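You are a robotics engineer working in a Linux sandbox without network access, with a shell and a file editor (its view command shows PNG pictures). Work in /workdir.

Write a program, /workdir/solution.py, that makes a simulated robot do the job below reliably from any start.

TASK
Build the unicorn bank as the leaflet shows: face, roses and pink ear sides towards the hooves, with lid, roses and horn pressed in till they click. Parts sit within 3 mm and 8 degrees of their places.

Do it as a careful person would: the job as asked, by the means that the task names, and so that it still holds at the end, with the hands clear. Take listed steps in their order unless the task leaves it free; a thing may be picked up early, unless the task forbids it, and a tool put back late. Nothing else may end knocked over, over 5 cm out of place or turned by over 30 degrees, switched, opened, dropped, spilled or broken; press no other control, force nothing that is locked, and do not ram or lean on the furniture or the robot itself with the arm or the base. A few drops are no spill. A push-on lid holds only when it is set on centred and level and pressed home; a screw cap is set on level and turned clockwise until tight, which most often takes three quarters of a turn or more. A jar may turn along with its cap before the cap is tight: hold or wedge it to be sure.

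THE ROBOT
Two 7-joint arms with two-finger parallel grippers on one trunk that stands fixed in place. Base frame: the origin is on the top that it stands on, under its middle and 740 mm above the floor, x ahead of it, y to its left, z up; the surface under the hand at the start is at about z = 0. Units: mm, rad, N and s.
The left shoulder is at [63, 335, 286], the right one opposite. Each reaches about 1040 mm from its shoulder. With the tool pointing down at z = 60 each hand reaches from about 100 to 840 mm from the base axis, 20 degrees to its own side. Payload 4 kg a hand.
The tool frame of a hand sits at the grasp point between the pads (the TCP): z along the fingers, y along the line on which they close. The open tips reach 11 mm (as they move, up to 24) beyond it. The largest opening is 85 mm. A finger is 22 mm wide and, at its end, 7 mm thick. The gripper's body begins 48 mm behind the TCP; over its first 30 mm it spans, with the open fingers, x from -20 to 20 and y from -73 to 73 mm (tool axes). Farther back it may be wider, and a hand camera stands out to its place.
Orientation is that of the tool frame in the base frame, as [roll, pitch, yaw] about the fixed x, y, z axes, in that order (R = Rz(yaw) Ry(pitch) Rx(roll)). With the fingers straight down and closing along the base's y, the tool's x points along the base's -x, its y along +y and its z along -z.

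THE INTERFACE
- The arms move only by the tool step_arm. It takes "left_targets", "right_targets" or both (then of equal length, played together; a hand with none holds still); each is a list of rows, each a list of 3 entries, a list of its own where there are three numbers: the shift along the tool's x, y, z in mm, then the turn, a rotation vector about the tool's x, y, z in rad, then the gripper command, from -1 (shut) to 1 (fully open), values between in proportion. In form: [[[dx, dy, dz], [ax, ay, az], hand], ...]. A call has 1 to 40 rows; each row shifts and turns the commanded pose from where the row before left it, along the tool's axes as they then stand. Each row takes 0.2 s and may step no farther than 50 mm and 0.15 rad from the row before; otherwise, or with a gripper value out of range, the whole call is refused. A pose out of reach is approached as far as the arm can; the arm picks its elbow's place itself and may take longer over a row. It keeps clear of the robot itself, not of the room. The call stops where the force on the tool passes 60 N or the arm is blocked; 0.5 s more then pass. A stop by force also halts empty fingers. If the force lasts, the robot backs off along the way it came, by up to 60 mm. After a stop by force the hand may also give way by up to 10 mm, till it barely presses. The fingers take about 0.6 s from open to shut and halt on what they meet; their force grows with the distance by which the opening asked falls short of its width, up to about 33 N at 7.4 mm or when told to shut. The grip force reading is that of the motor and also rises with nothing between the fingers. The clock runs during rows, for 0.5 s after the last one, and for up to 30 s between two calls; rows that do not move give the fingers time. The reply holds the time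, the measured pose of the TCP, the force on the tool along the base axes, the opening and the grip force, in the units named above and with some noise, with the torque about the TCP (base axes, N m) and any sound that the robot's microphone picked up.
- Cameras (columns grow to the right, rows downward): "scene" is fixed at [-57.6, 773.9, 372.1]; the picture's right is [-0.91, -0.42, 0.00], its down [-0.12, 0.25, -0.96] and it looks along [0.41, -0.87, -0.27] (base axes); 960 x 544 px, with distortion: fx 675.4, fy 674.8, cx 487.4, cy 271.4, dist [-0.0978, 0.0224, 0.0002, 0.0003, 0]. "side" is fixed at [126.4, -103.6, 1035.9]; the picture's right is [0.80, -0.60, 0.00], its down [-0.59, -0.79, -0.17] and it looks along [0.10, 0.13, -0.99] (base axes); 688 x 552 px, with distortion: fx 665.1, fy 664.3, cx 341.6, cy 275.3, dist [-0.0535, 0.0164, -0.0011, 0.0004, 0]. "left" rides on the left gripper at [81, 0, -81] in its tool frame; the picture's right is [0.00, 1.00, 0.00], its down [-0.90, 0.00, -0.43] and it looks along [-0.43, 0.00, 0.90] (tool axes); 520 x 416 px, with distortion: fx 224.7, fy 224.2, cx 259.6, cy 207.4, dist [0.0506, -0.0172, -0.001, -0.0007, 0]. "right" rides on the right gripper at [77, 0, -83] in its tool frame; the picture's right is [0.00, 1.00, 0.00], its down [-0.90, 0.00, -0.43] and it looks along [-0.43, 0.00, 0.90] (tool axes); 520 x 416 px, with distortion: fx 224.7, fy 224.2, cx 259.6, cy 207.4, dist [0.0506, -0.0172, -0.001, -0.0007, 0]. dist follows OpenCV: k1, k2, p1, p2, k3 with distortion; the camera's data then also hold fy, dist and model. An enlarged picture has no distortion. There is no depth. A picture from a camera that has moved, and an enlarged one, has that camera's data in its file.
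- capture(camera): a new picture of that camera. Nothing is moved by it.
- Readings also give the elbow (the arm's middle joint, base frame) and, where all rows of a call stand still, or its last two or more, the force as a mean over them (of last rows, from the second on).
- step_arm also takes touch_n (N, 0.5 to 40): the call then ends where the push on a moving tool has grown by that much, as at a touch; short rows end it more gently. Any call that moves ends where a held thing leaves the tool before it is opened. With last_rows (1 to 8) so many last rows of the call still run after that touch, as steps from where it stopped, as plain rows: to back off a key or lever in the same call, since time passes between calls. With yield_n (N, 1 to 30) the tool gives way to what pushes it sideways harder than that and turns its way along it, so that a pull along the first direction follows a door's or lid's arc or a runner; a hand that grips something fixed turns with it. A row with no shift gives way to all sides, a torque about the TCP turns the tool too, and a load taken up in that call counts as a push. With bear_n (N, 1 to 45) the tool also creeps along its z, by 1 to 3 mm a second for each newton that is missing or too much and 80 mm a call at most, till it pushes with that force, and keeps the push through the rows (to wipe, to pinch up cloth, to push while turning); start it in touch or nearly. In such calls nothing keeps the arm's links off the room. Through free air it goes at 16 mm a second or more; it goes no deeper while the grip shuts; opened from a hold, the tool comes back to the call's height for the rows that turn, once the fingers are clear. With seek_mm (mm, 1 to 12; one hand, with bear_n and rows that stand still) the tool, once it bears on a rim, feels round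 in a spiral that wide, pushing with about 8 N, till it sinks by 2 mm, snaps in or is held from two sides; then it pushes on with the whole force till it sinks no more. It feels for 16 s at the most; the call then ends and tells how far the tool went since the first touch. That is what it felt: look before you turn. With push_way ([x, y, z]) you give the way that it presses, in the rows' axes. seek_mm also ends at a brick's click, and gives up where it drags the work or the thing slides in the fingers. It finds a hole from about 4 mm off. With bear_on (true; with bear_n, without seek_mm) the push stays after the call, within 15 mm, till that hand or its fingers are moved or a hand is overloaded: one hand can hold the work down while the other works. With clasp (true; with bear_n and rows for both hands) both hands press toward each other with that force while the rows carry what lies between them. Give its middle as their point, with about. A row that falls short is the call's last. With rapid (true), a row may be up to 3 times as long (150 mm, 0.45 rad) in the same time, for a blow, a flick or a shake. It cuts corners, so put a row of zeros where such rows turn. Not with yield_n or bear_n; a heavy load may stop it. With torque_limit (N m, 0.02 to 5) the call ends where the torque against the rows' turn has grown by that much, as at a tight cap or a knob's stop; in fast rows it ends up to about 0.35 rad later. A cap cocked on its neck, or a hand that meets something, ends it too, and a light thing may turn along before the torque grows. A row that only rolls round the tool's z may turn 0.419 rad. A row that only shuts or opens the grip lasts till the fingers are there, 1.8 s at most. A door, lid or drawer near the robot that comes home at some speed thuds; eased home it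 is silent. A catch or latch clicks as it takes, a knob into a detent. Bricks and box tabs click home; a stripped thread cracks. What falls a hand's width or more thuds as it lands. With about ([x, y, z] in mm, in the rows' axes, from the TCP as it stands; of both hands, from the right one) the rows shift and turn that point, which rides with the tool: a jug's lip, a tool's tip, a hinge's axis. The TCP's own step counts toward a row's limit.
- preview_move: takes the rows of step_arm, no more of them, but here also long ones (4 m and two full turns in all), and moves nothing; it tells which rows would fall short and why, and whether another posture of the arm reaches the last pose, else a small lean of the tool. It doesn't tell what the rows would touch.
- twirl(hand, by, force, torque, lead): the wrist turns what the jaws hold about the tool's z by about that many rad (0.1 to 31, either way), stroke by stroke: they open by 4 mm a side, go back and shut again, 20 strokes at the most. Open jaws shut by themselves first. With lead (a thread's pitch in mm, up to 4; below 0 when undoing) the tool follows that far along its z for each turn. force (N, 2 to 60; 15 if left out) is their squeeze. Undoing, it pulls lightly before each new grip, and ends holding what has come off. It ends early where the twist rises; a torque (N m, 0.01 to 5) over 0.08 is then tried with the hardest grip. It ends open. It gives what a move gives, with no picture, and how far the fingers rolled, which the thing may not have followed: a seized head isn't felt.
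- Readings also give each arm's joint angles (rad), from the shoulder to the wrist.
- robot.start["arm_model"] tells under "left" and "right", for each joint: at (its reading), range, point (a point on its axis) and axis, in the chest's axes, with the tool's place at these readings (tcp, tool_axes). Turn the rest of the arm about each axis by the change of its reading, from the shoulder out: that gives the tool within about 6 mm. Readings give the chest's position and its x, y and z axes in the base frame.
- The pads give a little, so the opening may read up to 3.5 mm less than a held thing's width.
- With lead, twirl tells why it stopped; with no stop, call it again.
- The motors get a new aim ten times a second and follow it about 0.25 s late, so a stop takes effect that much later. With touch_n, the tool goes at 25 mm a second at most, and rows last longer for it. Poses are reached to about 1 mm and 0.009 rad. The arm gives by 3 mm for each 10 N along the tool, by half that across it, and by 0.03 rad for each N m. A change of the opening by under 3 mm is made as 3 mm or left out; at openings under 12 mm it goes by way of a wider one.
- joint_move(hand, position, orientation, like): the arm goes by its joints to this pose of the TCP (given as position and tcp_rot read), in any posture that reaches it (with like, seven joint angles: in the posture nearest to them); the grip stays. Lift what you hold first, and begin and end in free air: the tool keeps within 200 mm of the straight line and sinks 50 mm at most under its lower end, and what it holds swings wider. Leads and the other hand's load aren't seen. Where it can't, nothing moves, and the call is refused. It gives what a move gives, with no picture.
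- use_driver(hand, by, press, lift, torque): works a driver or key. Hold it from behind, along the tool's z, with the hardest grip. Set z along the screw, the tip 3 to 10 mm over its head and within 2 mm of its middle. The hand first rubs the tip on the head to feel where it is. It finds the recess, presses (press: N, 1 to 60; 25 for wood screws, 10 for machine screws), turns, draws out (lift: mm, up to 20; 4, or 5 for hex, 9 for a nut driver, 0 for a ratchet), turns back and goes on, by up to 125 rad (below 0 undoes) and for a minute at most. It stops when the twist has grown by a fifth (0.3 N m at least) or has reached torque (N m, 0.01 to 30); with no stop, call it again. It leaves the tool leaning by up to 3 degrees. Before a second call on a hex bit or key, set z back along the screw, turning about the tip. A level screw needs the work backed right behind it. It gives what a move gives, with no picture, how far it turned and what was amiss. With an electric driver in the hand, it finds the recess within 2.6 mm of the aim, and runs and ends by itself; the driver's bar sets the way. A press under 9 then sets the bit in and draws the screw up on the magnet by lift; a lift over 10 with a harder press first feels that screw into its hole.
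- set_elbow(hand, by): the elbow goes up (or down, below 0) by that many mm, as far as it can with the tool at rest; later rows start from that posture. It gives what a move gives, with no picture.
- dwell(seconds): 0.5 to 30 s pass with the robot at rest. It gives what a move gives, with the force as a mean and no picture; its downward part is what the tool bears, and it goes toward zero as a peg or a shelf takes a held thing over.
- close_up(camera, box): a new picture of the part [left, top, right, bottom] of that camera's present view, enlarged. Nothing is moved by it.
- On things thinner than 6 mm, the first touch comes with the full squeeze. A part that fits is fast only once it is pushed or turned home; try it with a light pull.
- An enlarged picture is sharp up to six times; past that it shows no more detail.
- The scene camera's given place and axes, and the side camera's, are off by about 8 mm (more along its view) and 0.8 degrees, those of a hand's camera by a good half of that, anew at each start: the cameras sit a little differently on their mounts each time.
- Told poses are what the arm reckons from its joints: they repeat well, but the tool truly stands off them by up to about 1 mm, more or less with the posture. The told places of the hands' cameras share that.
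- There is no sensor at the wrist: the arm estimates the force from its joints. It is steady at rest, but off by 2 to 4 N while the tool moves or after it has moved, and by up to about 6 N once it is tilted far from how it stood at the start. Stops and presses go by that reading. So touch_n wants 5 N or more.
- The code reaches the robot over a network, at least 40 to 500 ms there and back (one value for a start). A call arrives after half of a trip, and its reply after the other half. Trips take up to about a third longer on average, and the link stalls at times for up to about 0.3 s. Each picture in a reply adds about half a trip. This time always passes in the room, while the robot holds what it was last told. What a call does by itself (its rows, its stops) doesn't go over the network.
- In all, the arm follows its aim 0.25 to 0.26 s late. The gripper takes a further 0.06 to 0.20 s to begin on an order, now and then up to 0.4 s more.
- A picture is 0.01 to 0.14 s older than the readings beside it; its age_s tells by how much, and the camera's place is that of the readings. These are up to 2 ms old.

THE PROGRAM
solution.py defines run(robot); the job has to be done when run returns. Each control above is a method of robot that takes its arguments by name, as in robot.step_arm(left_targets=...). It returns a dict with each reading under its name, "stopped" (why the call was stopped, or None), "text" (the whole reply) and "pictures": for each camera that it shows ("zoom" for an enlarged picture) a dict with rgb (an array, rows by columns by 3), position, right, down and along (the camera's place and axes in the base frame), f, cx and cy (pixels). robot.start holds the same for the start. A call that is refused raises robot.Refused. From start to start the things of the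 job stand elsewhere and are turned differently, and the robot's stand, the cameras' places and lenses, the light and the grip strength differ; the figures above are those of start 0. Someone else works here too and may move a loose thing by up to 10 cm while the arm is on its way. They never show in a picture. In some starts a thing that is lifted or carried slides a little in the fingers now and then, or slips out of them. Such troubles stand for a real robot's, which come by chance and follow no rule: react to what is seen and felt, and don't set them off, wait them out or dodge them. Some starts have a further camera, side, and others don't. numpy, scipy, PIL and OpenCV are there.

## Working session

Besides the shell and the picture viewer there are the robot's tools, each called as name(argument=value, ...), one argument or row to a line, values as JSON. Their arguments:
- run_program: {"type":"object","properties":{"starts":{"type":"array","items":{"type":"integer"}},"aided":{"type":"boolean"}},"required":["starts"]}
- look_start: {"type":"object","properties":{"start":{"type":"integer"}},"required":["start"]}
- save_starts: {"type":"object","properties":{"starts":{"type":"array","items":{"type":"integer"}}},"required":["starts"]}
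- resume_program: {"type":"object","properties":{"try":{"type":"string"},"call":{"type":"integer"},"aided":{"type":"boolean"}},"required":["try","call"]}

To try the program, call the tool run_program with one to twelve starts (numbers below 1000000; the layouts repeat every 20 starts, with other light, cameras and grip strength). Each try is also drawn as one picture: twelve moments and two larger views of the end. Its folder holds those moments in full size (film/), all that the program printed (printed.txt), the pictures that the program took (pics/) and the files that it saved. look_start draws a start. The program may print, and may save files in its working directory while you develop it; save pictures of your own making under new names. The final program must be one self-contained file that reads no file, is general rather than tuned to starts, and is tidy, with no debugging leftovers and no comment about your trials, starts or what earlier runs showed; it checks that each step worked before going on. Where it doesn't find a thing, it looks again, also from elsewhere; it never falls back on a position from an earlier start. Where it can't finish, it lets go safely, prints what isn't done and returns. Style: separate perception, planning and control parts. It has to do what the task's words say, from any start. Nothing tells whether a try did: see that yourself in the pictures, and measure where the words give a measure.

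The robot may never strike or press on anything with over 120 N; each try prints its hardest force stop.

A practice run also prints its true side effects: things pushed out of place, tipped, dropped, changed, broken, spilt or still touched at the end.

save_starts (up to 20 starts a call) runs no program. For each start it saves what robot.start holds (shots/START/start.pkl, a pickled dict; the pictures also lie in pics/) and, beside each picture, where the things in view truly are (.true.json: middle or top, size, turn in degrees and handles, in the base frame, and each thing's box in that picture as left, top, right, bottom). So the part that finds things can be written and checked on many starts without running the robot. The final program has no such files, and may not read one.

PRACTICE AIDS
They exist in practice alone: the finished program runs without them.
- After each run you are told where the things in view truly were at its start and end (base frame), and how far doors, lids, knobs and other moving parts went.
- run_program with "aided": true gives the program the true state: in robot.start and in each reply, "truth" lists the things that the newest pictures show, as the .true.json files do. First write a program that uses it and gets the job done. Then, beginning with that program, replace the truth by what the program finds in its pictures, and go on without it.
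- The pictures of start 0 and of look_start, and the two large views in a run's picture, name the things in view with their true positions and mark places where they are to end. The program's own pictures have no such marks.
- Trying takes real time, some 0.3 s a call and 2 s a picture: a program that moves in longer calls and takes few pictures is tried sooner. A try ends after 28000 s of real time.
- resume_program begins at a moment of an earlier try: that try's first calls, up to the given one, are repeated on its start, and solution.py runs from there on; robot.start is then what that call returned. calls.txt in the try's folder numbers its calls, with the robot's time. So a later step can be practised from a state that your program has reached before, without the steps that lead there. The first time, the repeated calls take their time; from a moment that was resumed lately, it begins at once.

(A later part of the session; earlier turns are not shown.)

View /workdir/dev/v.png

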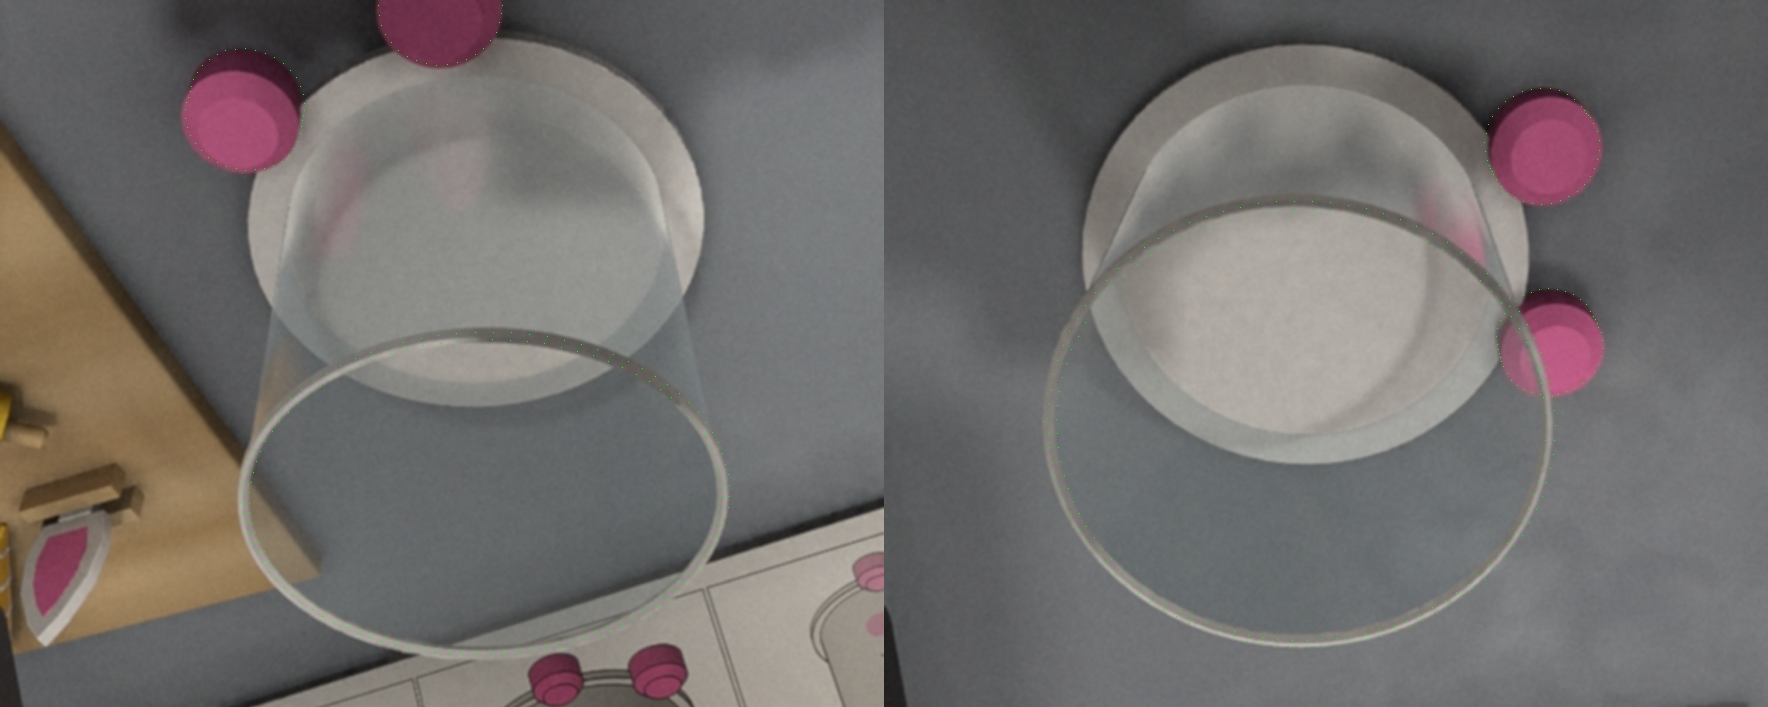

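```bash
cd /workdir && ls -la . src dev runs | head -120 && cat src/a_geometry.py
```

```text
.:
total 36
drwxr-xr-x  8 agent agent 4096 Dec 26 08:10 .
drwxr-xr-x 22 root  root  4096 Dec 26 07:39 ..
drwxr-xr-x  2 agent agent 4096 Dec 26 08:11 dev
drwxr-xr-x  2 agent agent 4096 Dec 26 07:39 pics
drwxr-xr-x 17 agent agent 4096 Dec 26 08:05 runs
drwxr-xr-x 22 agent agent 4096 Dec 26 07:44 shots
-rw-r--r--  1 agent agent 2761 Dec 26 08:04 solution.py
drwxr-xr-x  2 agent agent 4096 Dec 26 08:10 src
drwxr-xr-x  3 agent agent 4096 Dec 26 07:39 start0

dev:
total 7336
drwxr-xr-x 2 agent agent    4096 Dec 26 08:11 .
drwxr-xr-x 8 agent agent    4096 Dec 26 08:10 ..
-rw-r--r-- 1 agent agent    2295 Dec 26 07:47 base.py
-rw-r--r-- 1 agent agent    2588 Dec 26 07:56 cal0.py
-rw-r--r-- 1 agent agent     320 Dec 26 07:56 cal17.npy
-rw-r--r-- 1 agent agent    1147 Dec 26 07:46 leaf.py
-rw-r--r-- 1 agent agent    1374 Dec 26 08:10 lib.py
-rw-r--r-- 1 agent agent 2384308 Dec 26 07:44 m0.png
-rw-r--r-- 1 agent agent 2239304 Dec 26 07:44 m1.png
-rw-r--r-- 1 agent agent    2381 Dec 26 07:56 meas.py
-rw-r--r-- 1 agent agent    1750 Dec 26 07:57 meas2.py
-rw-r--r-- 1 agent agent     818 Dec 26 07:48 mont.py
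-rw-r--r-- 1 agent agent     643 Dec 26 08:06 ortho.py
-rw-r--r-- 1 agent agent    1853 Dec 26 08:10 t1.py
-rw-r--r-- 1 agent agent     671 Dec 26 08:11 t2.py
-rw-r--r-- 1 agent agent     591 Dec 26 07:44 truths.py
-rw-r--r-- 1 agent agent 1122207 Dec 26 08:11 v.png
-rw-r--r-- 1 agent agent 1700237 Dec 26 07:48 v2.png

runs:
total 68
drwxr-xr-x 17 agent agent 4096 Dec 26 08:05 .
drwxr-xr-x  8 agent agent 4096 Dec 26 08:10 ..
drwxr-xr-x  4 agent agent 4096 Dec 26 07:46 002_start17
drwxr-xr-x  4 agent agent 4096 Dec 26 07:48 003_start17
drwxr-xr-x  4 agent agent 4096 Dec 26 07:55 004_start17
drwxr-xr-x  4 agent agent 4096 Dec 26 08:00 005_start17
drwxr-xr-x  4 agent agent 4096 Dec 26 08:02 006_start17
drwxr-xr-x  4 agent agent 4096 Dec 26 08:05 007_start0
drwxr-xr-x  4 agent agent 4096 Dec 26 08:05 007_start1
drwxr-xr-x  4 agent agent 4096 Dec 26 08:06 007_start2
drwxr-xr-x  4 agent agent 4096 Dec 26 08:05 007_start3
drwxr-xr-x  4 agent agent 4096 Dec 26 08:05 007_start4
drwxr-xr-x  4 agent agent 4096 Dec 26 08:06 007_start5
drwxr-xr-x  4 agent agent 4096 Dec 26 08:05 007_start6
drwxr-xr-x  4 agent agent 4096 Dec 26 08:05 007_start7
drwxr-xr-x  4 agent agent 4096 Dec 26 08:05 007_start8
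drwxr-xr-x  4 agent agent 4096 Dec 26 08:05 007_start9

src:
total 40
drwxr-xr-x 2 agent agent  4096 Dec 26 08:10 .
drwxr-xr-x 8 agent agent  4096 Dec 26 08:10 ..
-rw-r--r-- 1 agent agent  6692 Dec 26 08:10 a_geometry.py
-rw-r--r-- 1 agent agent 11230 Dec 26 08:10 b_vision.py
-rw-r--r-- 1 agent agent  9784 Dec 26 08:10 c_finders.py
"""Builds the unicorn bank: sleeve, lid, three roses, two ears and the horn.

The file has five parts: geometry and the parts' dimensions, perception (pictures to
poses), planning (poses to grasps and routes), control (routes to robot calls) and the
job itself.  Lengths are in mm, angles in rad, poses are 4 x 4 matrices in the base frame.
"""
import itertools
from collections import namedtuple

import cv2
import numpy as np
from scipy.optimize import least_squares
from scipy.spatial.transform import Rotation

# ======================================================================================
# Geometry
# ======================================================================================

X, Y, Z = np.eye(3)
DOWN = np.diag([-1.0, 1.0, -1.0])       # fingers down, camera towards the robot
DEG = np.pi / 180


class Trouble(Exception):
    """A step did not work out; the message tells what was seen or felt."""


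def norm(v):
    return np.linalg.norm(v, axis=-1)


def unit(v):
    v = np.asarray(v, float)
    return v / np.maximum(norm(v), 1e-12)[..., None]


def wrap(angle):
    return (angle + np.pi) % (2 * np.pi) - np.pi


def turn(vector):
    """The rotation matrix of a rotation vector."""
    return cv2.Rodrigues(np.array(vector, float))[0]


def turn_vector(rotation):
    return Rotation.from_matrix(rotation).as_rotvec()


def swing(a, b):
    """The rotation vector of the least turn that takes direction a to direction b."""
    axis = np.cross(a, b)
    angle = np.arctan2(norm(axis), np.dot(a, b))
    if norm(axis) < 1e-9:
        axis = np.cross(a, X if abs(a[0]) < 0.9 else Y)
    return unit(axis) * angle


def angle_between(a, b):
    return np.arccos(np.clip(np.sum(unit(a) * unit(b), axis=-1), -1, 1))


def heading(angle):
    return np.array([np.cos(angle), np.sin(angle), 0.0])


def frame(rotation=None, place=(0, 0, 0)):
    pose = np.eye(4)
    if rotation is not None:
        pose[:3, :3] = rotation
    pose[:3, 3] = place
    return pose


def level_frame(place, yaw):
    return frame(turn(Z * yaw), place)


def axis_frame(place, axis):
    """A pose whose z runs along the given axis."""
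    return frame(turn(swing(Z, unit(axis))), place)


def yaw_of(pose):
    return np.arctan2(pose[1, 0] - pose[0, 1], pose[0, 0] + pose[1, 1])


def inverse(pose):
    return frame(pose[:3, :3].T, -pose[:3, :3].T @ pose[:3, 3])


def apply(pose, points):
    return np.asarray(points, float) @ pose[:3, :3].T + pose[:3, 3]


def shifted(pose, shift):
    return frame(pose[:3, :3], pose[:3, 3] + shift)


def nudged(pose, change):
    """The pose shifted by change[:3] and turned about its own origin by change[3:]."""
    return frame(turn(change[3:]) @ pose[:3, :3], pose[:3, 3] + change[:3])


def difference(a, b):
    """The change that nudges pose a into pose b."""
    return np.r_[b[:3, 3] - a[:3, 3], turn_vector(b[:3, :3] @ a[:3, :3].T)]


def distance(a, b):
    return norm(a[:3, 3] - b[:3, 3])


def circle(radius, centre=(0, 0, 0), count=36):
    angles = np.linspace(0, 2 * np.pi, count, endpoint=False)
    return np.c_[np.cos(angles), np.sin(angles), np.zeros(count)] * radius + centre


def rectangle(centre, width, depth):
    corners = np.array([[-1, -1, 0], [1, -1, 0], [1, 1, 0], [-1, 1, 0]])
    return corners * [width / 2, depth / 2, 0] + centre


def grid(*axes):
    return np.array(list(itertools.product(*axes)), float)


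# ======================================================================================
# Dimensions.  Every part's z points up when it is built in, and its -y to the hooves.
# ======================================================================================

# Cup: origin in the middle of its foot.
CUP_HEIGHT, CUP_OUTER, CUP_INNER, CUP_FOOT = 90.0, 45.6, 44.0, 54.0
HOOVES, HOOF_RADIUS, HOOF_HEIGHT = np.array([[-25, -57.5, 0], [25, -57.5, 0]]), 12.5, 9.0

# Sleeve: origin in the middle of its upper rim.
SLEEVE_HEIGHT, SLEEVE_OUTER, SLEEVE_INNER = 85.0, 48.9, 46.4
SLEEVE_SEAT = 89.0                      # height of its rim on the cup
CHEEK_ANGLE, CHEEK_DEPTH = 35 * DEG, 57.0

# Lid: origin in the middle of its upper face.
LID_RADIUS, LID_DEPTH, LID_SEAT = 49.0, 13.4, 93.0
HOLE_RADIUS, SLOT_SIZE, COIN_SLOT_SIZE = 2.85, (11.5, 4.5), (28.0, 3.5)
COIN_SLOT = np.array([0, 36.5, 0])
MANE_CENTRE, MANE_SIZE = np.array([0, 21.5, 12.3]), np.array([8.5, 23.0, 24.6])

# Where the leaflet puts each part on the lid, in the leaflet's order.
ROSE_HOLES = {"blue": (-25.5, -22.5, 0), "pink": (0, -34, 0), "yellow": (25.5, -22.5, 0)}
EAR_SLOTS = {"left ear": (-29.1, 9, 0), "right ear": (29.1, 9, 0)}
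HORN_HOLE = {"horn": (0, -4, 0)}
SEATS = {name: np.array(place, float)
         for name, place in {**ROSE_HOLES, **EAR_SLOTS, **HORN_HOLE}.items()}

# Roses and horn: origin where the peg meets the body.  Profiles are (height, radius).
PEG_LENGTH = 10.0
PEG = [(-10, 1.7), (-8.9, 2.75), (0, 2.75)]
ROSE_DISC = [(0, 9.5), (6, 9.5)]
ROSE_PETALS = [(6, 6.8), (14, 9.5), (16.5, 5.0)]
HORN_BODY = [(0, 10.5), (15, 10.5), (60, 0.6)]

# Ear: origin where the tab meets the body.  Outlines are (half width, height).
EAR_THICKNESS, EAR_TAB = 4.0, (11.0, 10.0)
EAR_OUTLINE = [(10.5, 0), (12.5, 13), (10.8, 23), (6.0, 34), (0, 41)]
EAR_PINK = [(6.6, 4.6), (8.0, 13), (6.8, 21), (3.7, 29), (0, 34)]

# Parts boards and leaflet.
BOARD_SIZE, BOARD_TOP, RACK_TOP = 200.0, 9.0, 21.0
LEAFLET_WIDTH, LEAFLET_LENGTH, LEAFLET_SLOPE = 420.0, 297.0, 63 * DEG

# Gripper, in its tool frame.
MAX_OPENING, PAD_WIDTH, PAD_LENGTH, PAD_THICKNESS = 85.0, 22.0, 38.0, 7.0


def fingertip(opening):
    """How far the tips reach beyond the TCP at this opening."""
    return 24.0 - 13.0 * (opening / MAX_OPENING) ** 2


def finger_boxes(opening):
    """The fingers and the palm, as (low corner, high corner) in the tool frame."""
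    tip, gap = fingertip(opening), opening / 2
    one_side = [((-11, gap, tip - PAD_LENGTH), (11, gap + PAD_THICKNESS, tip)),
                ((-7.5, gap + 5, tip - PAD_LENGTH), (7.5, gap + 13, tip - 7)),
                ((-15, gap, tip - 60), (15, gap + 30, tip - PAD_LENGTH))]
    boxes = [np.array(box, float) for box in one_side]
    boxes += [np.sort(box * [1, -1, 1], axis=0) for box in boxes]
    return boxes + [np.array([(-19.0, -66, -100), (19, 66, -48)])]


def solid_of(profile, count=36):
    """Points on the rings of a turned profile."""
    return np.vstack([circle(radius, (0, 0, height), count) for height, radius in profile])


def mirrored(outline, y):
    """The closed loop of a symmetric flat outline, in the plane at that y."""
    half = np.array([(width, y, height) for width, height in outline], float)
    return np.vstack([half, half[-2::-1] * [-1, 1, 1]])
```

```bash
cd /workdir && cat src/b_vision.py src/c_finders.py
```

```text
# ======================================================================================
# Perception: pictures, and fitting a part's outline to their edges
# ======================================================================================

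class Camera:
    """A hand camera: where it rides, how its mount is off, and its colour cast."""

    def __init__(self, picture, tool):
        self.told = inverse(tool) @ picture_pose(picture)
        self.correction = np.eye(4)
        self.calibrated = False
        self.lens = picture
        self.size = np.array(picture["rgb"].shape[1::-1])
        colours = picture["rgb"].reshape(-1, 3).astype(np.float32) + 1
        grey = colours[(colours.min(1) > 50) & (colours.min(1) > 0.72 * colours.max(1))]
        cast = np.median(grey / grey.mean(1, keepdims=True), axis=0) if len(grey) else 1
        self.gain = np.float32(1 / cast)

    @property
    def mount(self):
        return self.told @ self.correction

    def box(self, tool, points):
        """The part of the camera's view that holds these points."""
        local = apply(inverse(tool @ self.mount), points)
        flat = local[:, :2] / np.maximum(local[:, 2:], 1)
        r2 = np.minimum((flat ** 2).sum(1, keepdims=True), 2.0)
        k1, k2 = self.lens["dist"][:2]
        pixels = flat * (1 + k1 * r2 + k2 * r2 ** 2) * self.lens["f"]
        pixels += [self.lens["cx"], self.lens["cy"]]
        middle = (pixels.min(0) + pixels.max(0)) / 2
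        half = np.clip(max(np.ptp(pixels, axis=0) / self.size), 1 / 6, 1) * self.size / 2
        middle = np.clip(middle, half, self.size - half)
        return [int(round(v)) for v in np.r_[middle - half, middle + half]]


def picture_pose(picture):
    u, _, vt = np.linalg.svd(np.column_stack([picture[k] for k in ("right", "down", "along")]))
    return frame(u @ vt, picture["position"])


class View:
    """An enlarged, undistorted picture with its camera and the hands that may block it."""

    def __init__(self, picture, camera, hands):
        self.rgb = cv2.GaussianBlur(picture["rgb"].astype(np.float32) * camera.gain, (0, 0), 0.6)
        self.grey = self.rgb.mean(2)
        self.focal = float(picture["f"])
        self.centre = np.array([picture["cx"], picture["cy"]], float)
        self.size = np.array(self.grey.shape[::-1])
        self.camera = camera
        self.told = picture_pose(picture)
        self.hands = hands

    @property
    def pose(self):
        return self.told @ self.camera.correction

    @property
    def eye(self):
        return self.pose[:3, 3]

    def project(self, points):
        local = apply(inverse(self.pose), points)
        return local[..., :2] / np.maximum(local[..., 2:], 1) * self.focal + self.centre

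    def scale(self, point):
        """Pixels per mm at that point."""
        return self.focal / max(apply(inverse(self.pose), point)[2], 1)

    def rays(self, pixels):
        flat = (np.asarray(pixels, float) - self.centre) / self.focal
        return np.concatenate([flat, np.ones_like(flat[..., :1])], -1) @ self.pose[:3, :3].T

    def on_plane(self, pixels, point, normal=Z):
        rays = self.rays(pixels)
        reach = np.dot(point - self.eye, normal) / np.minimum(rays @ normal, -0.05)
        return self.eye + rays * reach[..., None]

    def at_height(self, pixels, height):
        return self.on_plane(pixels, Z * height)

    def holds(self, pixels, border=2):
        return np.all((pixels > border) & (pixels < self.size - 1 - border), axis=-1)

    def sample(self, pixels, image=None):
        pixels = np.ascontiguousarray(pixels, np.float32)
        return cv2.remap(self.rgb if image is None else image, pixels, None, cv2.INTER_LINEAR,
                         borderMode=cv2.BORDER_REPLICATE)

    def behind_box(self, points, pose, box):
        """Which points are hidden by a box that is given in the frame of that pose."""
        eye = apply(inverse(pose), self.eye)
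        way = apply(inverse(pose), points) - eye
        way = np.where(np.abs(way) < 1e-9, 1e-9, way)
        a, b = (box[0] - eye) / way, (box[1] - eye) / way
        enter, leave = np.minimum(a, b).max(-1), np.maximum(a, b).min(-1)
        return (enter < leave) & (enter < 1) & (leave > 0)

    def sees(self, points):
        """Which points lie in the picture and are not hidden by a hand."""
        seen = self.holds(self.project(points))
        for tool, opening in self.hands:
            for box in finger_boxes(opening):
                seen &= ~self.behind_box(points, tool, box + [[-0.5], [0.5]])
        return seen


def tint(rgb, colour):
    """How clearly each pixel has that colour: above 1 it counts as that colour."""
    red, green, blue = np.moveaxis(rgb, -1, 0)
    total = red + green + blue + 25
    if colour == "blue":
        return np.minimum((blue - red) / 0.20, (green - red + 0.06 * total) / 0.08) / total
    if colour == "pink":
        return np.minimum((0.5 * (red + blue) - green) / 0.085, (red - blue) / 0.02) / total
    if colour == "wood":
        warm = (red - blue) / total
        return np.minimum(warm / 0.07, (0.075 - (0.5 * (red + blue) - green) / total) / 0.04)
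    return (np.minimum(red, 1.3 * green) - blue) / total / 0.33       # yellow and gold


Contour = namedtuple("Contour", "points normals kind")
Contour.__doc__ = """Points of a part's outline in its own frame, their outward normals in a
picture, and what lies inside: 'dark', 'light', 'any' or a colour."""


def contour(view, pose, loop, kind, spacing=1.0, inward=False):
    """Spread points along a closed loop of the part."""
    corners = view.project(apply(pose, loop))
    sides, flat = np.roll(loop, -1, 0) - loop, np.roll(corners, -1, 0) - corners
    counts = np.maximum(1, (norm(sides) / spacing).astype(int))
    side = np.repeat(np.arange(len(loop)), counts)
    share = (np.arange(len(side)) - np.repeat(np.cumsum(counts) - counts, counts) + 0.5)
    points = loop[side] + sides[side] * (share / counts[side])[:, None]
    winding = np.sign(np.sum(corners[:, 0] * flat[:, 1] - corners[:, 1] * flat[:, 0]))
    normals = unit(flat[:, ::-1] * [1, -1])[side] * winding * (-1 if inward else 1)
    return Contour(points, normals, kind)


def only(outline, keep):
    return Contour(outline.points[keep], outline.normals[keep], outline.kind)


def silhouette(view, pose, solid, kind, spacing=1.0):
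    """The outline of a convex solid that is given by points."""
    pixels = view.project(apply(pose, solid)).astype(np.float32)
    return contour(view, pose, solid[cv2.convexHull(pixels, returnPoints=False)[:, 0]],
                   kind, spacing)


def covered(view, pose, points, solid, margin=0.0):
    """Which points of the part fall within the picture of a convex solid of it."""
    hull = cv2.convexHull(view.project(apply(pose, solid)).astype(np.float32))[:, 0]
    sides = np.roll(hull, -1, 0) - hull
    outward = unit(sides[:, ::-1] * [1, -1])
    beyond = view.project(apply(pose, points)) @ outward.T - np.sum(hull * outward, 1)
    return beyond.max(1) < margin * view.scale(pose[:3, 3])


def find_edges(view, pixels, outline, reach):
    """The offset (px) of the best edge along each normal, and whether there is one."""
    offsets = np.arange(-reach - 3, reach + 3.01, 0.5)
    colours = view.sample(pixels[:, None] + offsets[:, None] * outline.normals[:, None])
    slope = (colours[:, 2:] - colours[:, :-2])[:, 3:-3]
    inside, outside = colours[:, :-8], colours[:, 8:]
    level = np.maximum(inside.mean(2), outside.mean(2)) + 20
    if outline.kind in ("dark", "light"):
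        strength = slope.mean(2) * (1 if outline.kind == "dark" else -1)
    else:
        strength = norm(slope) / np.sqrt(3)
    weight = 1 - 0.4 * np.minimum(np.abs(offsets[4:-4]) / reach, 1) ** 2
    if outline.kind == "wood":
        weight = weight * (tint(inside, "wood") > 0.8)
    elif outline.kind not in ("dark", "light", "any"):
        within, without = tint(inside, outline.kind), tint(outside, outline.kind)
        weight = weight * ((within > 0.8) & (without < np.maximum(1.0, 0.6 * within)))
    middle = strength[:, 1:-1]
    peak = (middle >= strength[:, :-2]) & (middle >= strength[:, 2:])
    rating = middle * peak * np.broadcast_to(weight, strength.shape)[:, 1:-1]
    best, row = rating.argmax(1) + 1, np.arange(len(pixels))
    before, at, after = (strength[row, best + k] for k in (-1, 0, 1))
    fraction = 0.5 * (before - after) / np.minimum(before - 2 * at + after, -1e-6)
    found = rating[row, best - 1] > 0.018 * level[row, best]
    return offsets[4:-4][best] + 0.5 * np.clip(fraction, -1, 1), found


Fit = namedtuple("Fit", "pose support")
Fit.__doc__ = "A part's pose, and the share of its visible outline that lies on edges."

FREE = np.array([20, 20, 20, 0.3, 0.3, 0.3])            # how far a fit may stray
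STANDING = np.array([20, 20, 0.02, 1e-4, 1e-4, 0.3])


def match_outline(model, pose, views, reach):
    """For every visible outline point: its distance to an edge (px) and that one's slope."""
    misses, slopes, scales, count = [], [], [], 0
    for view in views:
        scale = view.scale(pose[:3, 3])
        for outline in model(view, pose):
            outline = only(outline, view.sees(apply(pose, outline.points)))
            if not len(outline.points):
                continue
            points = apply(pose, outline.points)
            pixels = view.project(points)
            offset, found = find_edges(view, pixels, outline, max(1.5, round(reach * scale)))
            count += len(points)
            axes = view.pose[:3, :3]
            flat = (pixels - view.centre) / view.focal
            normal = np.c_[outline.normals, -np.sum(outline.normals * flat, 1)] @ axes.T
            normal *= view.focal / np.maximum((points - view.eye) @ axes[:, 2], 1)[:, None]
            slopes.append(np.c_[normal, np.cross(points - pose[:3, 3], normal)][found])
            misses.append(offset[found])
            scales.append(np.full(found.sum(), scale))
    if not count:
        return np.zeros(0), np.zeros((0, 6)), np.zeros(0), 0
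    return np.concatenate(misses), np.vstack(slopes), np.concatenate(scales), count


def fit_outline(model, guess, views, reaches=(2, 1, 0.6, 0.6), freedom=FREE):
    """Move a part's model until its outline lies on the pictures' edges."""
    pose = guess
    for reach in reaches:
        misses, slopes, scales, count = match_outline(model, pose, views, reach)
        if len(misses) < 12:
            return Fit(pose, 0.0)
        strayed, change = difference(guess, pose), np.zeros(6)
        for tolerance in (0.6, 0.35, 0.2, 0.2):
            spread = np.maximum(0.4, tolerance * reach * scales)
            weights = 1 / (spread ** 2 + (misses - slopes @ change) ** 2) ** 2 * spread ** 2
            normal = (slopes.T * weights) @ slopes + np.diag(1 / freedom ** 2)
            change = np.linalg.solve(normal, slopes.T @ (weights * misses)
                                     - strayed / freedom ** 2)
        pose = nudged(pose, change)
    close = np.abs(misses - slopes @ change) < np.maximum(0.8, 0.2 * scales)
    return Fit(pose, close.sum() / max(count, 30))


def best_fit(fits):
    return max(fits, key=lambda fit: fit.support, default=Fit(np.eye(4), 0.0))


# ======================================================================================
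# Perception: the parts' outlines, and finding each part
# ======================================================================================

Blob = namedtuple("Blob", "pixel place area mask")


def blobs(view, mask, height, least, most):
    """The patches of a mask whose area, seen at that height, lies in a range (mm2)."""
    count, labels, stats, centres = cv2.connectedComponentsWithStats(mask.astype(np.uint8))
    found = []
    for index in range(1, count):
        place = view.at_height(centres[index], height)
        ray = view.rays(centres[index])
        area = stats[index, cv2.CC_STAT_AREA] / view.scale(place) ** 2 / norm(ray)
        if least <= area <= most:
            found.append(Blob(centres[index], place, area, labels == index))
    return found


def disc_kernel(diameter):
    size = max(3, int(diameter) | 1)
    return cv2.getStructuringElement(cv2.MORPH_ELLIPSE, (size, size))


def colour_mask(view, colour, gap=0):
    mask = (tint(view.rgb, colour) > 1).astype(np.uint8)
    return cv2.morphologyEx(mask, cv2.MORPH_CLOSE, disc_kernel(gap)) if gap else mask


# ---- cup -----------------------------------------------------------------------------

def hoof_outlines(view, pose):
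    return [silhouette(view, pose, solid_of([(0, HOOF_RADIUS), (HOOF_HEIGHT, HOOF_RADIUS)])
                       + hoof, "pink", 2) for hoof in HOOVES]


def cup_outline(view, pose):
    rim = (0, 0, CUP_HEIGHT - 0.5)
    return hoof_outlines(view, pose) + [
        contour(view, pose, circle(CUP_OUTER, rim, 96), "light", 4),
        contour(view, pose, circle(CUP_INNER, rim, 96), "light", 4, inward=True)]


def hoof_pairs(view):
    """Cup poses that would explain two pink patches as its hooves."""
    patches = blobs(view, colour_mask(view, "pink", 3 * view.scale(view.eye * [1, 1, 0])),
                    HOOF_HEIGHT / 2, 200, 900)
    for a, b in itertools.permutations(patches, 2):
        if abs(norm(b.place - a.place) - norm(HOOVES[1] - HOOVES[0])) < 7:
            along = b.place - a.place
            pose = level_frame((a.place + b.place) * [0.5, 0.5, 0], np.arctan2(along[1], along[0]))
            yield pose @ frame(place=-HOOVES.mean(0))


def find_cup(view):
    loose = STANDING if view.camera.calibrated else STANDING + [0, 0, 5, 0.01, 0.01, 0]
    return best_fit(fit_outline(cup_outline, guess, [view], (6, 4, 2, 1, 1), loose)
                    for guess in hoof_pairs(view))


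# ---- sleeve --------------------------------------------------------------------------

def sleeve_outline(view, pose):
    return [contour(view, pose, circle(SLEEVE_OUTER, count=120), "light", 3),
            contour(view, pose, circle(SLEEVE_INNER, count=120), "light", 3, inward=True)]


def find_sleeve(view, cup):
    """Look for the sleeve's bright rim as a ring in the plane where it stands."""
    height, step = SLEEVE_HEIGHT + 6, 1.5
    corners = view.at_height(grid((0, view.size[0]), (0, view.size[1])), height)[:, :2]
    low = np.maximum(corners.min(0), view.eye[:2] - 450)
    high = np.minimum(corners.max(0), view.eye[:2] + 450)
    xs, ys = np.meshgrid(*(np.arange(a, b, step) for a, b in zip(low, high)))
    plane = np.dstack([xs, ys, np.full_like(xs, height)])
    pixels = view.project(plane)
    white = view.sample(pixels, view.rgb.min(2))
    ridge = cv2.morphologyEx(white, cv2.MORPH_TOPHAT, disc_kernel(7 / step)) / (white + 20)
    ridge = np.minimum(ridge, 0.12) * view.holds(pixels)
    span = np.arange(-38, 39) * step
    radius = np.hypot(*np.meshgrid(span, span)) - (SLEEVE_OUTER + SLEEVE_INNER) / 2
    ring = np.exp(-(radius / 2.5) ** 2) - 0.3 * np.exp(-(radius / 8) ** 2)
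    votes = cv2.filter2D(ridge.astype(np.float32), -1, ring, borderType=cv2.BORDER_CONSTANT)
    if cup is not None:
        votes[norm(plane[..., :2] - cup[:2, 3]) < 60] = 0
    fits = []
    for _ in range(3):
        place = plane.reshape(-1, 3)[votes.argmax()]
        votes[norm(plane - place) < 15] = 0
        freedom = np.array([10, 10, 3, 0.05, 0.05, 1e-3])
        fits.append(fit_outline(sleeve_outline, frame(place=place), [view],
                                (6, 5, 4, 3, 2, 1, 1), freedom))
    return best_fit(fits)


def find_face(views, pose):
    """The sleeve's pose turned so that -y runs through the face, and the cheeks seen."""
    angles = np.arange(360) * DEG
    around = np.c_[np.sin(angles), -np.cos(angles), np.zeros(360)]
    wall = around * SLEEVE_OUTER - Z * (CHEEK_DEPTH + np.linspace(-2.5, 2.5, 5))[:, None, None]
    wall, outward = apply(pose, wall), around @ pose[:3, :3].T
    pink, weight = np.zeros(360), np.zeros(360)
    for view in views:
        facing = np.sum(unit(view.eye - wall[2]) * outward, 1)
        facing = facing * (facing > 0.1) * view.sees(wall[2])
        pink += facing * (tint(view.sample(view.project(wall)), "pink") > 0.8).mean(0)
        weight += facing
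    evidence = np.where(weight > 0, 2 * pink / np.maximum(weight, 1e-9) - 1, 0)
    cheek = np.exp(-(wrap(angles[:, None] - angles) / (7 * DEG)) ** 2)
    cheek = cheek @ evidence / cheek[0].sum()
    offset = int(round(CHEEK_ANGLE / DEG))
    pair = np.array([np.roll(cheek, offset), np.roll(cheek, -offset)])
    best = (pair.sum(0) + 2 * np.maximum(pair, 0).sum(0)).argmax()
    return pose @ level_frame((0, 0, 0), angles[best]), int((pair[:, best] > 0.2).sum())


# ---- lid -----------------------------------------------------------------------------

MANE_BOX = np.array([MANE_CENTRE - MANE_SIZE / 2 - 1, MANE_CENTRE + MANE_SIZE / 2 + 1])


def part_box(name):
    """A box round a part that stands in the lid, in the lid's frame."""
    half, height = ((13, 3), 42) if name in EAR_SLOTS else \
        ((11, 11), 18 if name in ROSE_HOLES else 60)
    return SEATS[name] + [(-half[0], -half[1], -1), (*half, height)]


def lid_model(filled=()):
    """The outline of the lid when the named parts already stand in it."""
    loops = [circle(HOLE_RADIUS, SEATS[name], 24) for name in (*ROSE_HOLES, *HORN_HOLE)]
    loops += [rectangle(SEATS[name], *SLOT_SIZE) for name in EAR_SLOTS]
    loops.append(rectangle(COIN_SLOT, *COIN_SLOT_SIZE))
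    boxes = [MANE_BOX] + [part_box(name) for name in filled]

    def outline(view, pose):
        parts = [contour(view, pose, loop, "dark") for loop in loops]
        parts.append(contour(view, pose, circle(LID_RADIUS, count=96), "light", 3))
        return [only(part, ~np.any([view.behind_box(apply(pose, part.points), pose, box)
                                    for box in boxes], axis=0)) for part in parts]
    return outline


def find_lid(view, plane):
    """Look for the pattern of the lid's holes, on about the x-y plane of the given pose."""
    white = view.rgb.min(2)
    scale = view.scale(view.on_plane(view.size / 2, plane[:3, 3], plane[:3, 2]))
    face = cv2.morphologyEx(view.grey, cv2.MORPH_CLOSE, disc_kernel(9 * scale))
    plain = cv2.morphologyEx(white, cv2.MORPH_CLOSE, disc_kernel(9 * scale)) > 0.75 * face
    count, _, stats, centres = cv2.connectedComponentsWithStats(
        ((view.grey < 0.68 * face) & plain).astype(np.uint8))
    areas = stats[1:, cv2.CC_STAT_AREA] / scale ** 2
    pixels = centres[1:][(areas > 7) & (areas < 90)][:150]
    if len(pixels) < 5:
        return best_fit([])
    spots = apply(inverse(plane), view.on_plane(pixels, plane[:3, 3], plane[:3, 2])) @ [1, 1j, 0]
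    seats = np.array(list(SEATS.values()))
    pattern, guesses = seats @ [1, 1j, 0], []
    for i, j in itertools.combinations(range(len(pattern)), 2):
        ratio = (spots[None] - spots[:, None]) / (pattern[j] - pattern[i])
        a, b = np.nonzero(np.abs(np.abs(ratio) - 1) < 0.14)
        expected = spots[a, None] + ratio[a, b, None] * (pattern - pattern[i])
        gaps = np.abs(expected[..., None] - spots)
        costs = np.minimum(gaps.min(2), 3.5).sum(1)
        guesses += [(costs[k], ratio[a[k], b[k]], expected[k], gaps[k]) for k in costs.argsort()[:2]]
    fits, tried = [], []
    for _, ratio, expected, gaps in sorted(guesses, key=lambda guess: guess[0]):
        matched = gaps.min(1) < 3.5
        if matched.sum() < 5 or any(np.abs(expected - old).max() < 8 for old in tried):
            continue
        tried.append(expected)
        origin = expected[0] - ratio * pattern[0]
        guess = plane @ level_frame((origin.real, origin.imag, 0), np.angle(ratio))
        seen = pixels[gaps.argmin(1)[matched]]
        change = least_squares(lambda x: np.r_[
            (view.project(apply(nudged(guess, x), seats[matched])) - seen).ravel(), x[3:5] * 4],
            np.zeros(6), x_scale=FREE).x
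        fits.append(fit_outline(lid_model(), nudged(guess, change), [view], (2, 1.5, 1, 0.6)))
        if len(fits) == 4 or fits[-1].support > 0.7:
            break
    return best_fit(fits)


def calibrate(camera, sightings):
    """Correct a camera's mount so that its (view, lid pose) pairs agree; returns the misfit."""
    marks = np.array([*SEATS.values(), COIN_SLOT])
    seen = [view.project(apply(lid, marks)) for view, lid in sightings]
    before, first = camera.correction, sightings[0][1]

    def misfit(x):
        camera.correction = nudged(np.eye(4), x[:6])
        lid = nudged(first, x[6:])
        errors = [(view.project(apply(lid, marks)) - pixels).ravel() / view.scale(lid[:3, 3])
                  for (view, _), pixels in zip(sightings, seen)]
        return np.concatenate(errors + [0.15 * x[:6] / [4, 4, 4, 0.008, 0.008, 0.008]])

    solution = least_squares(misfit, np.zeros(12), x_scale=np.r_[FREE, FREE]).x
    worst = np.abs(misfit(solution)[:-6]).max()
    camera.calibrated = worst < 0.8
    if not camera.calibrated:
        camera.correction = before
    return nudged(first, solution[6:]), worst
```

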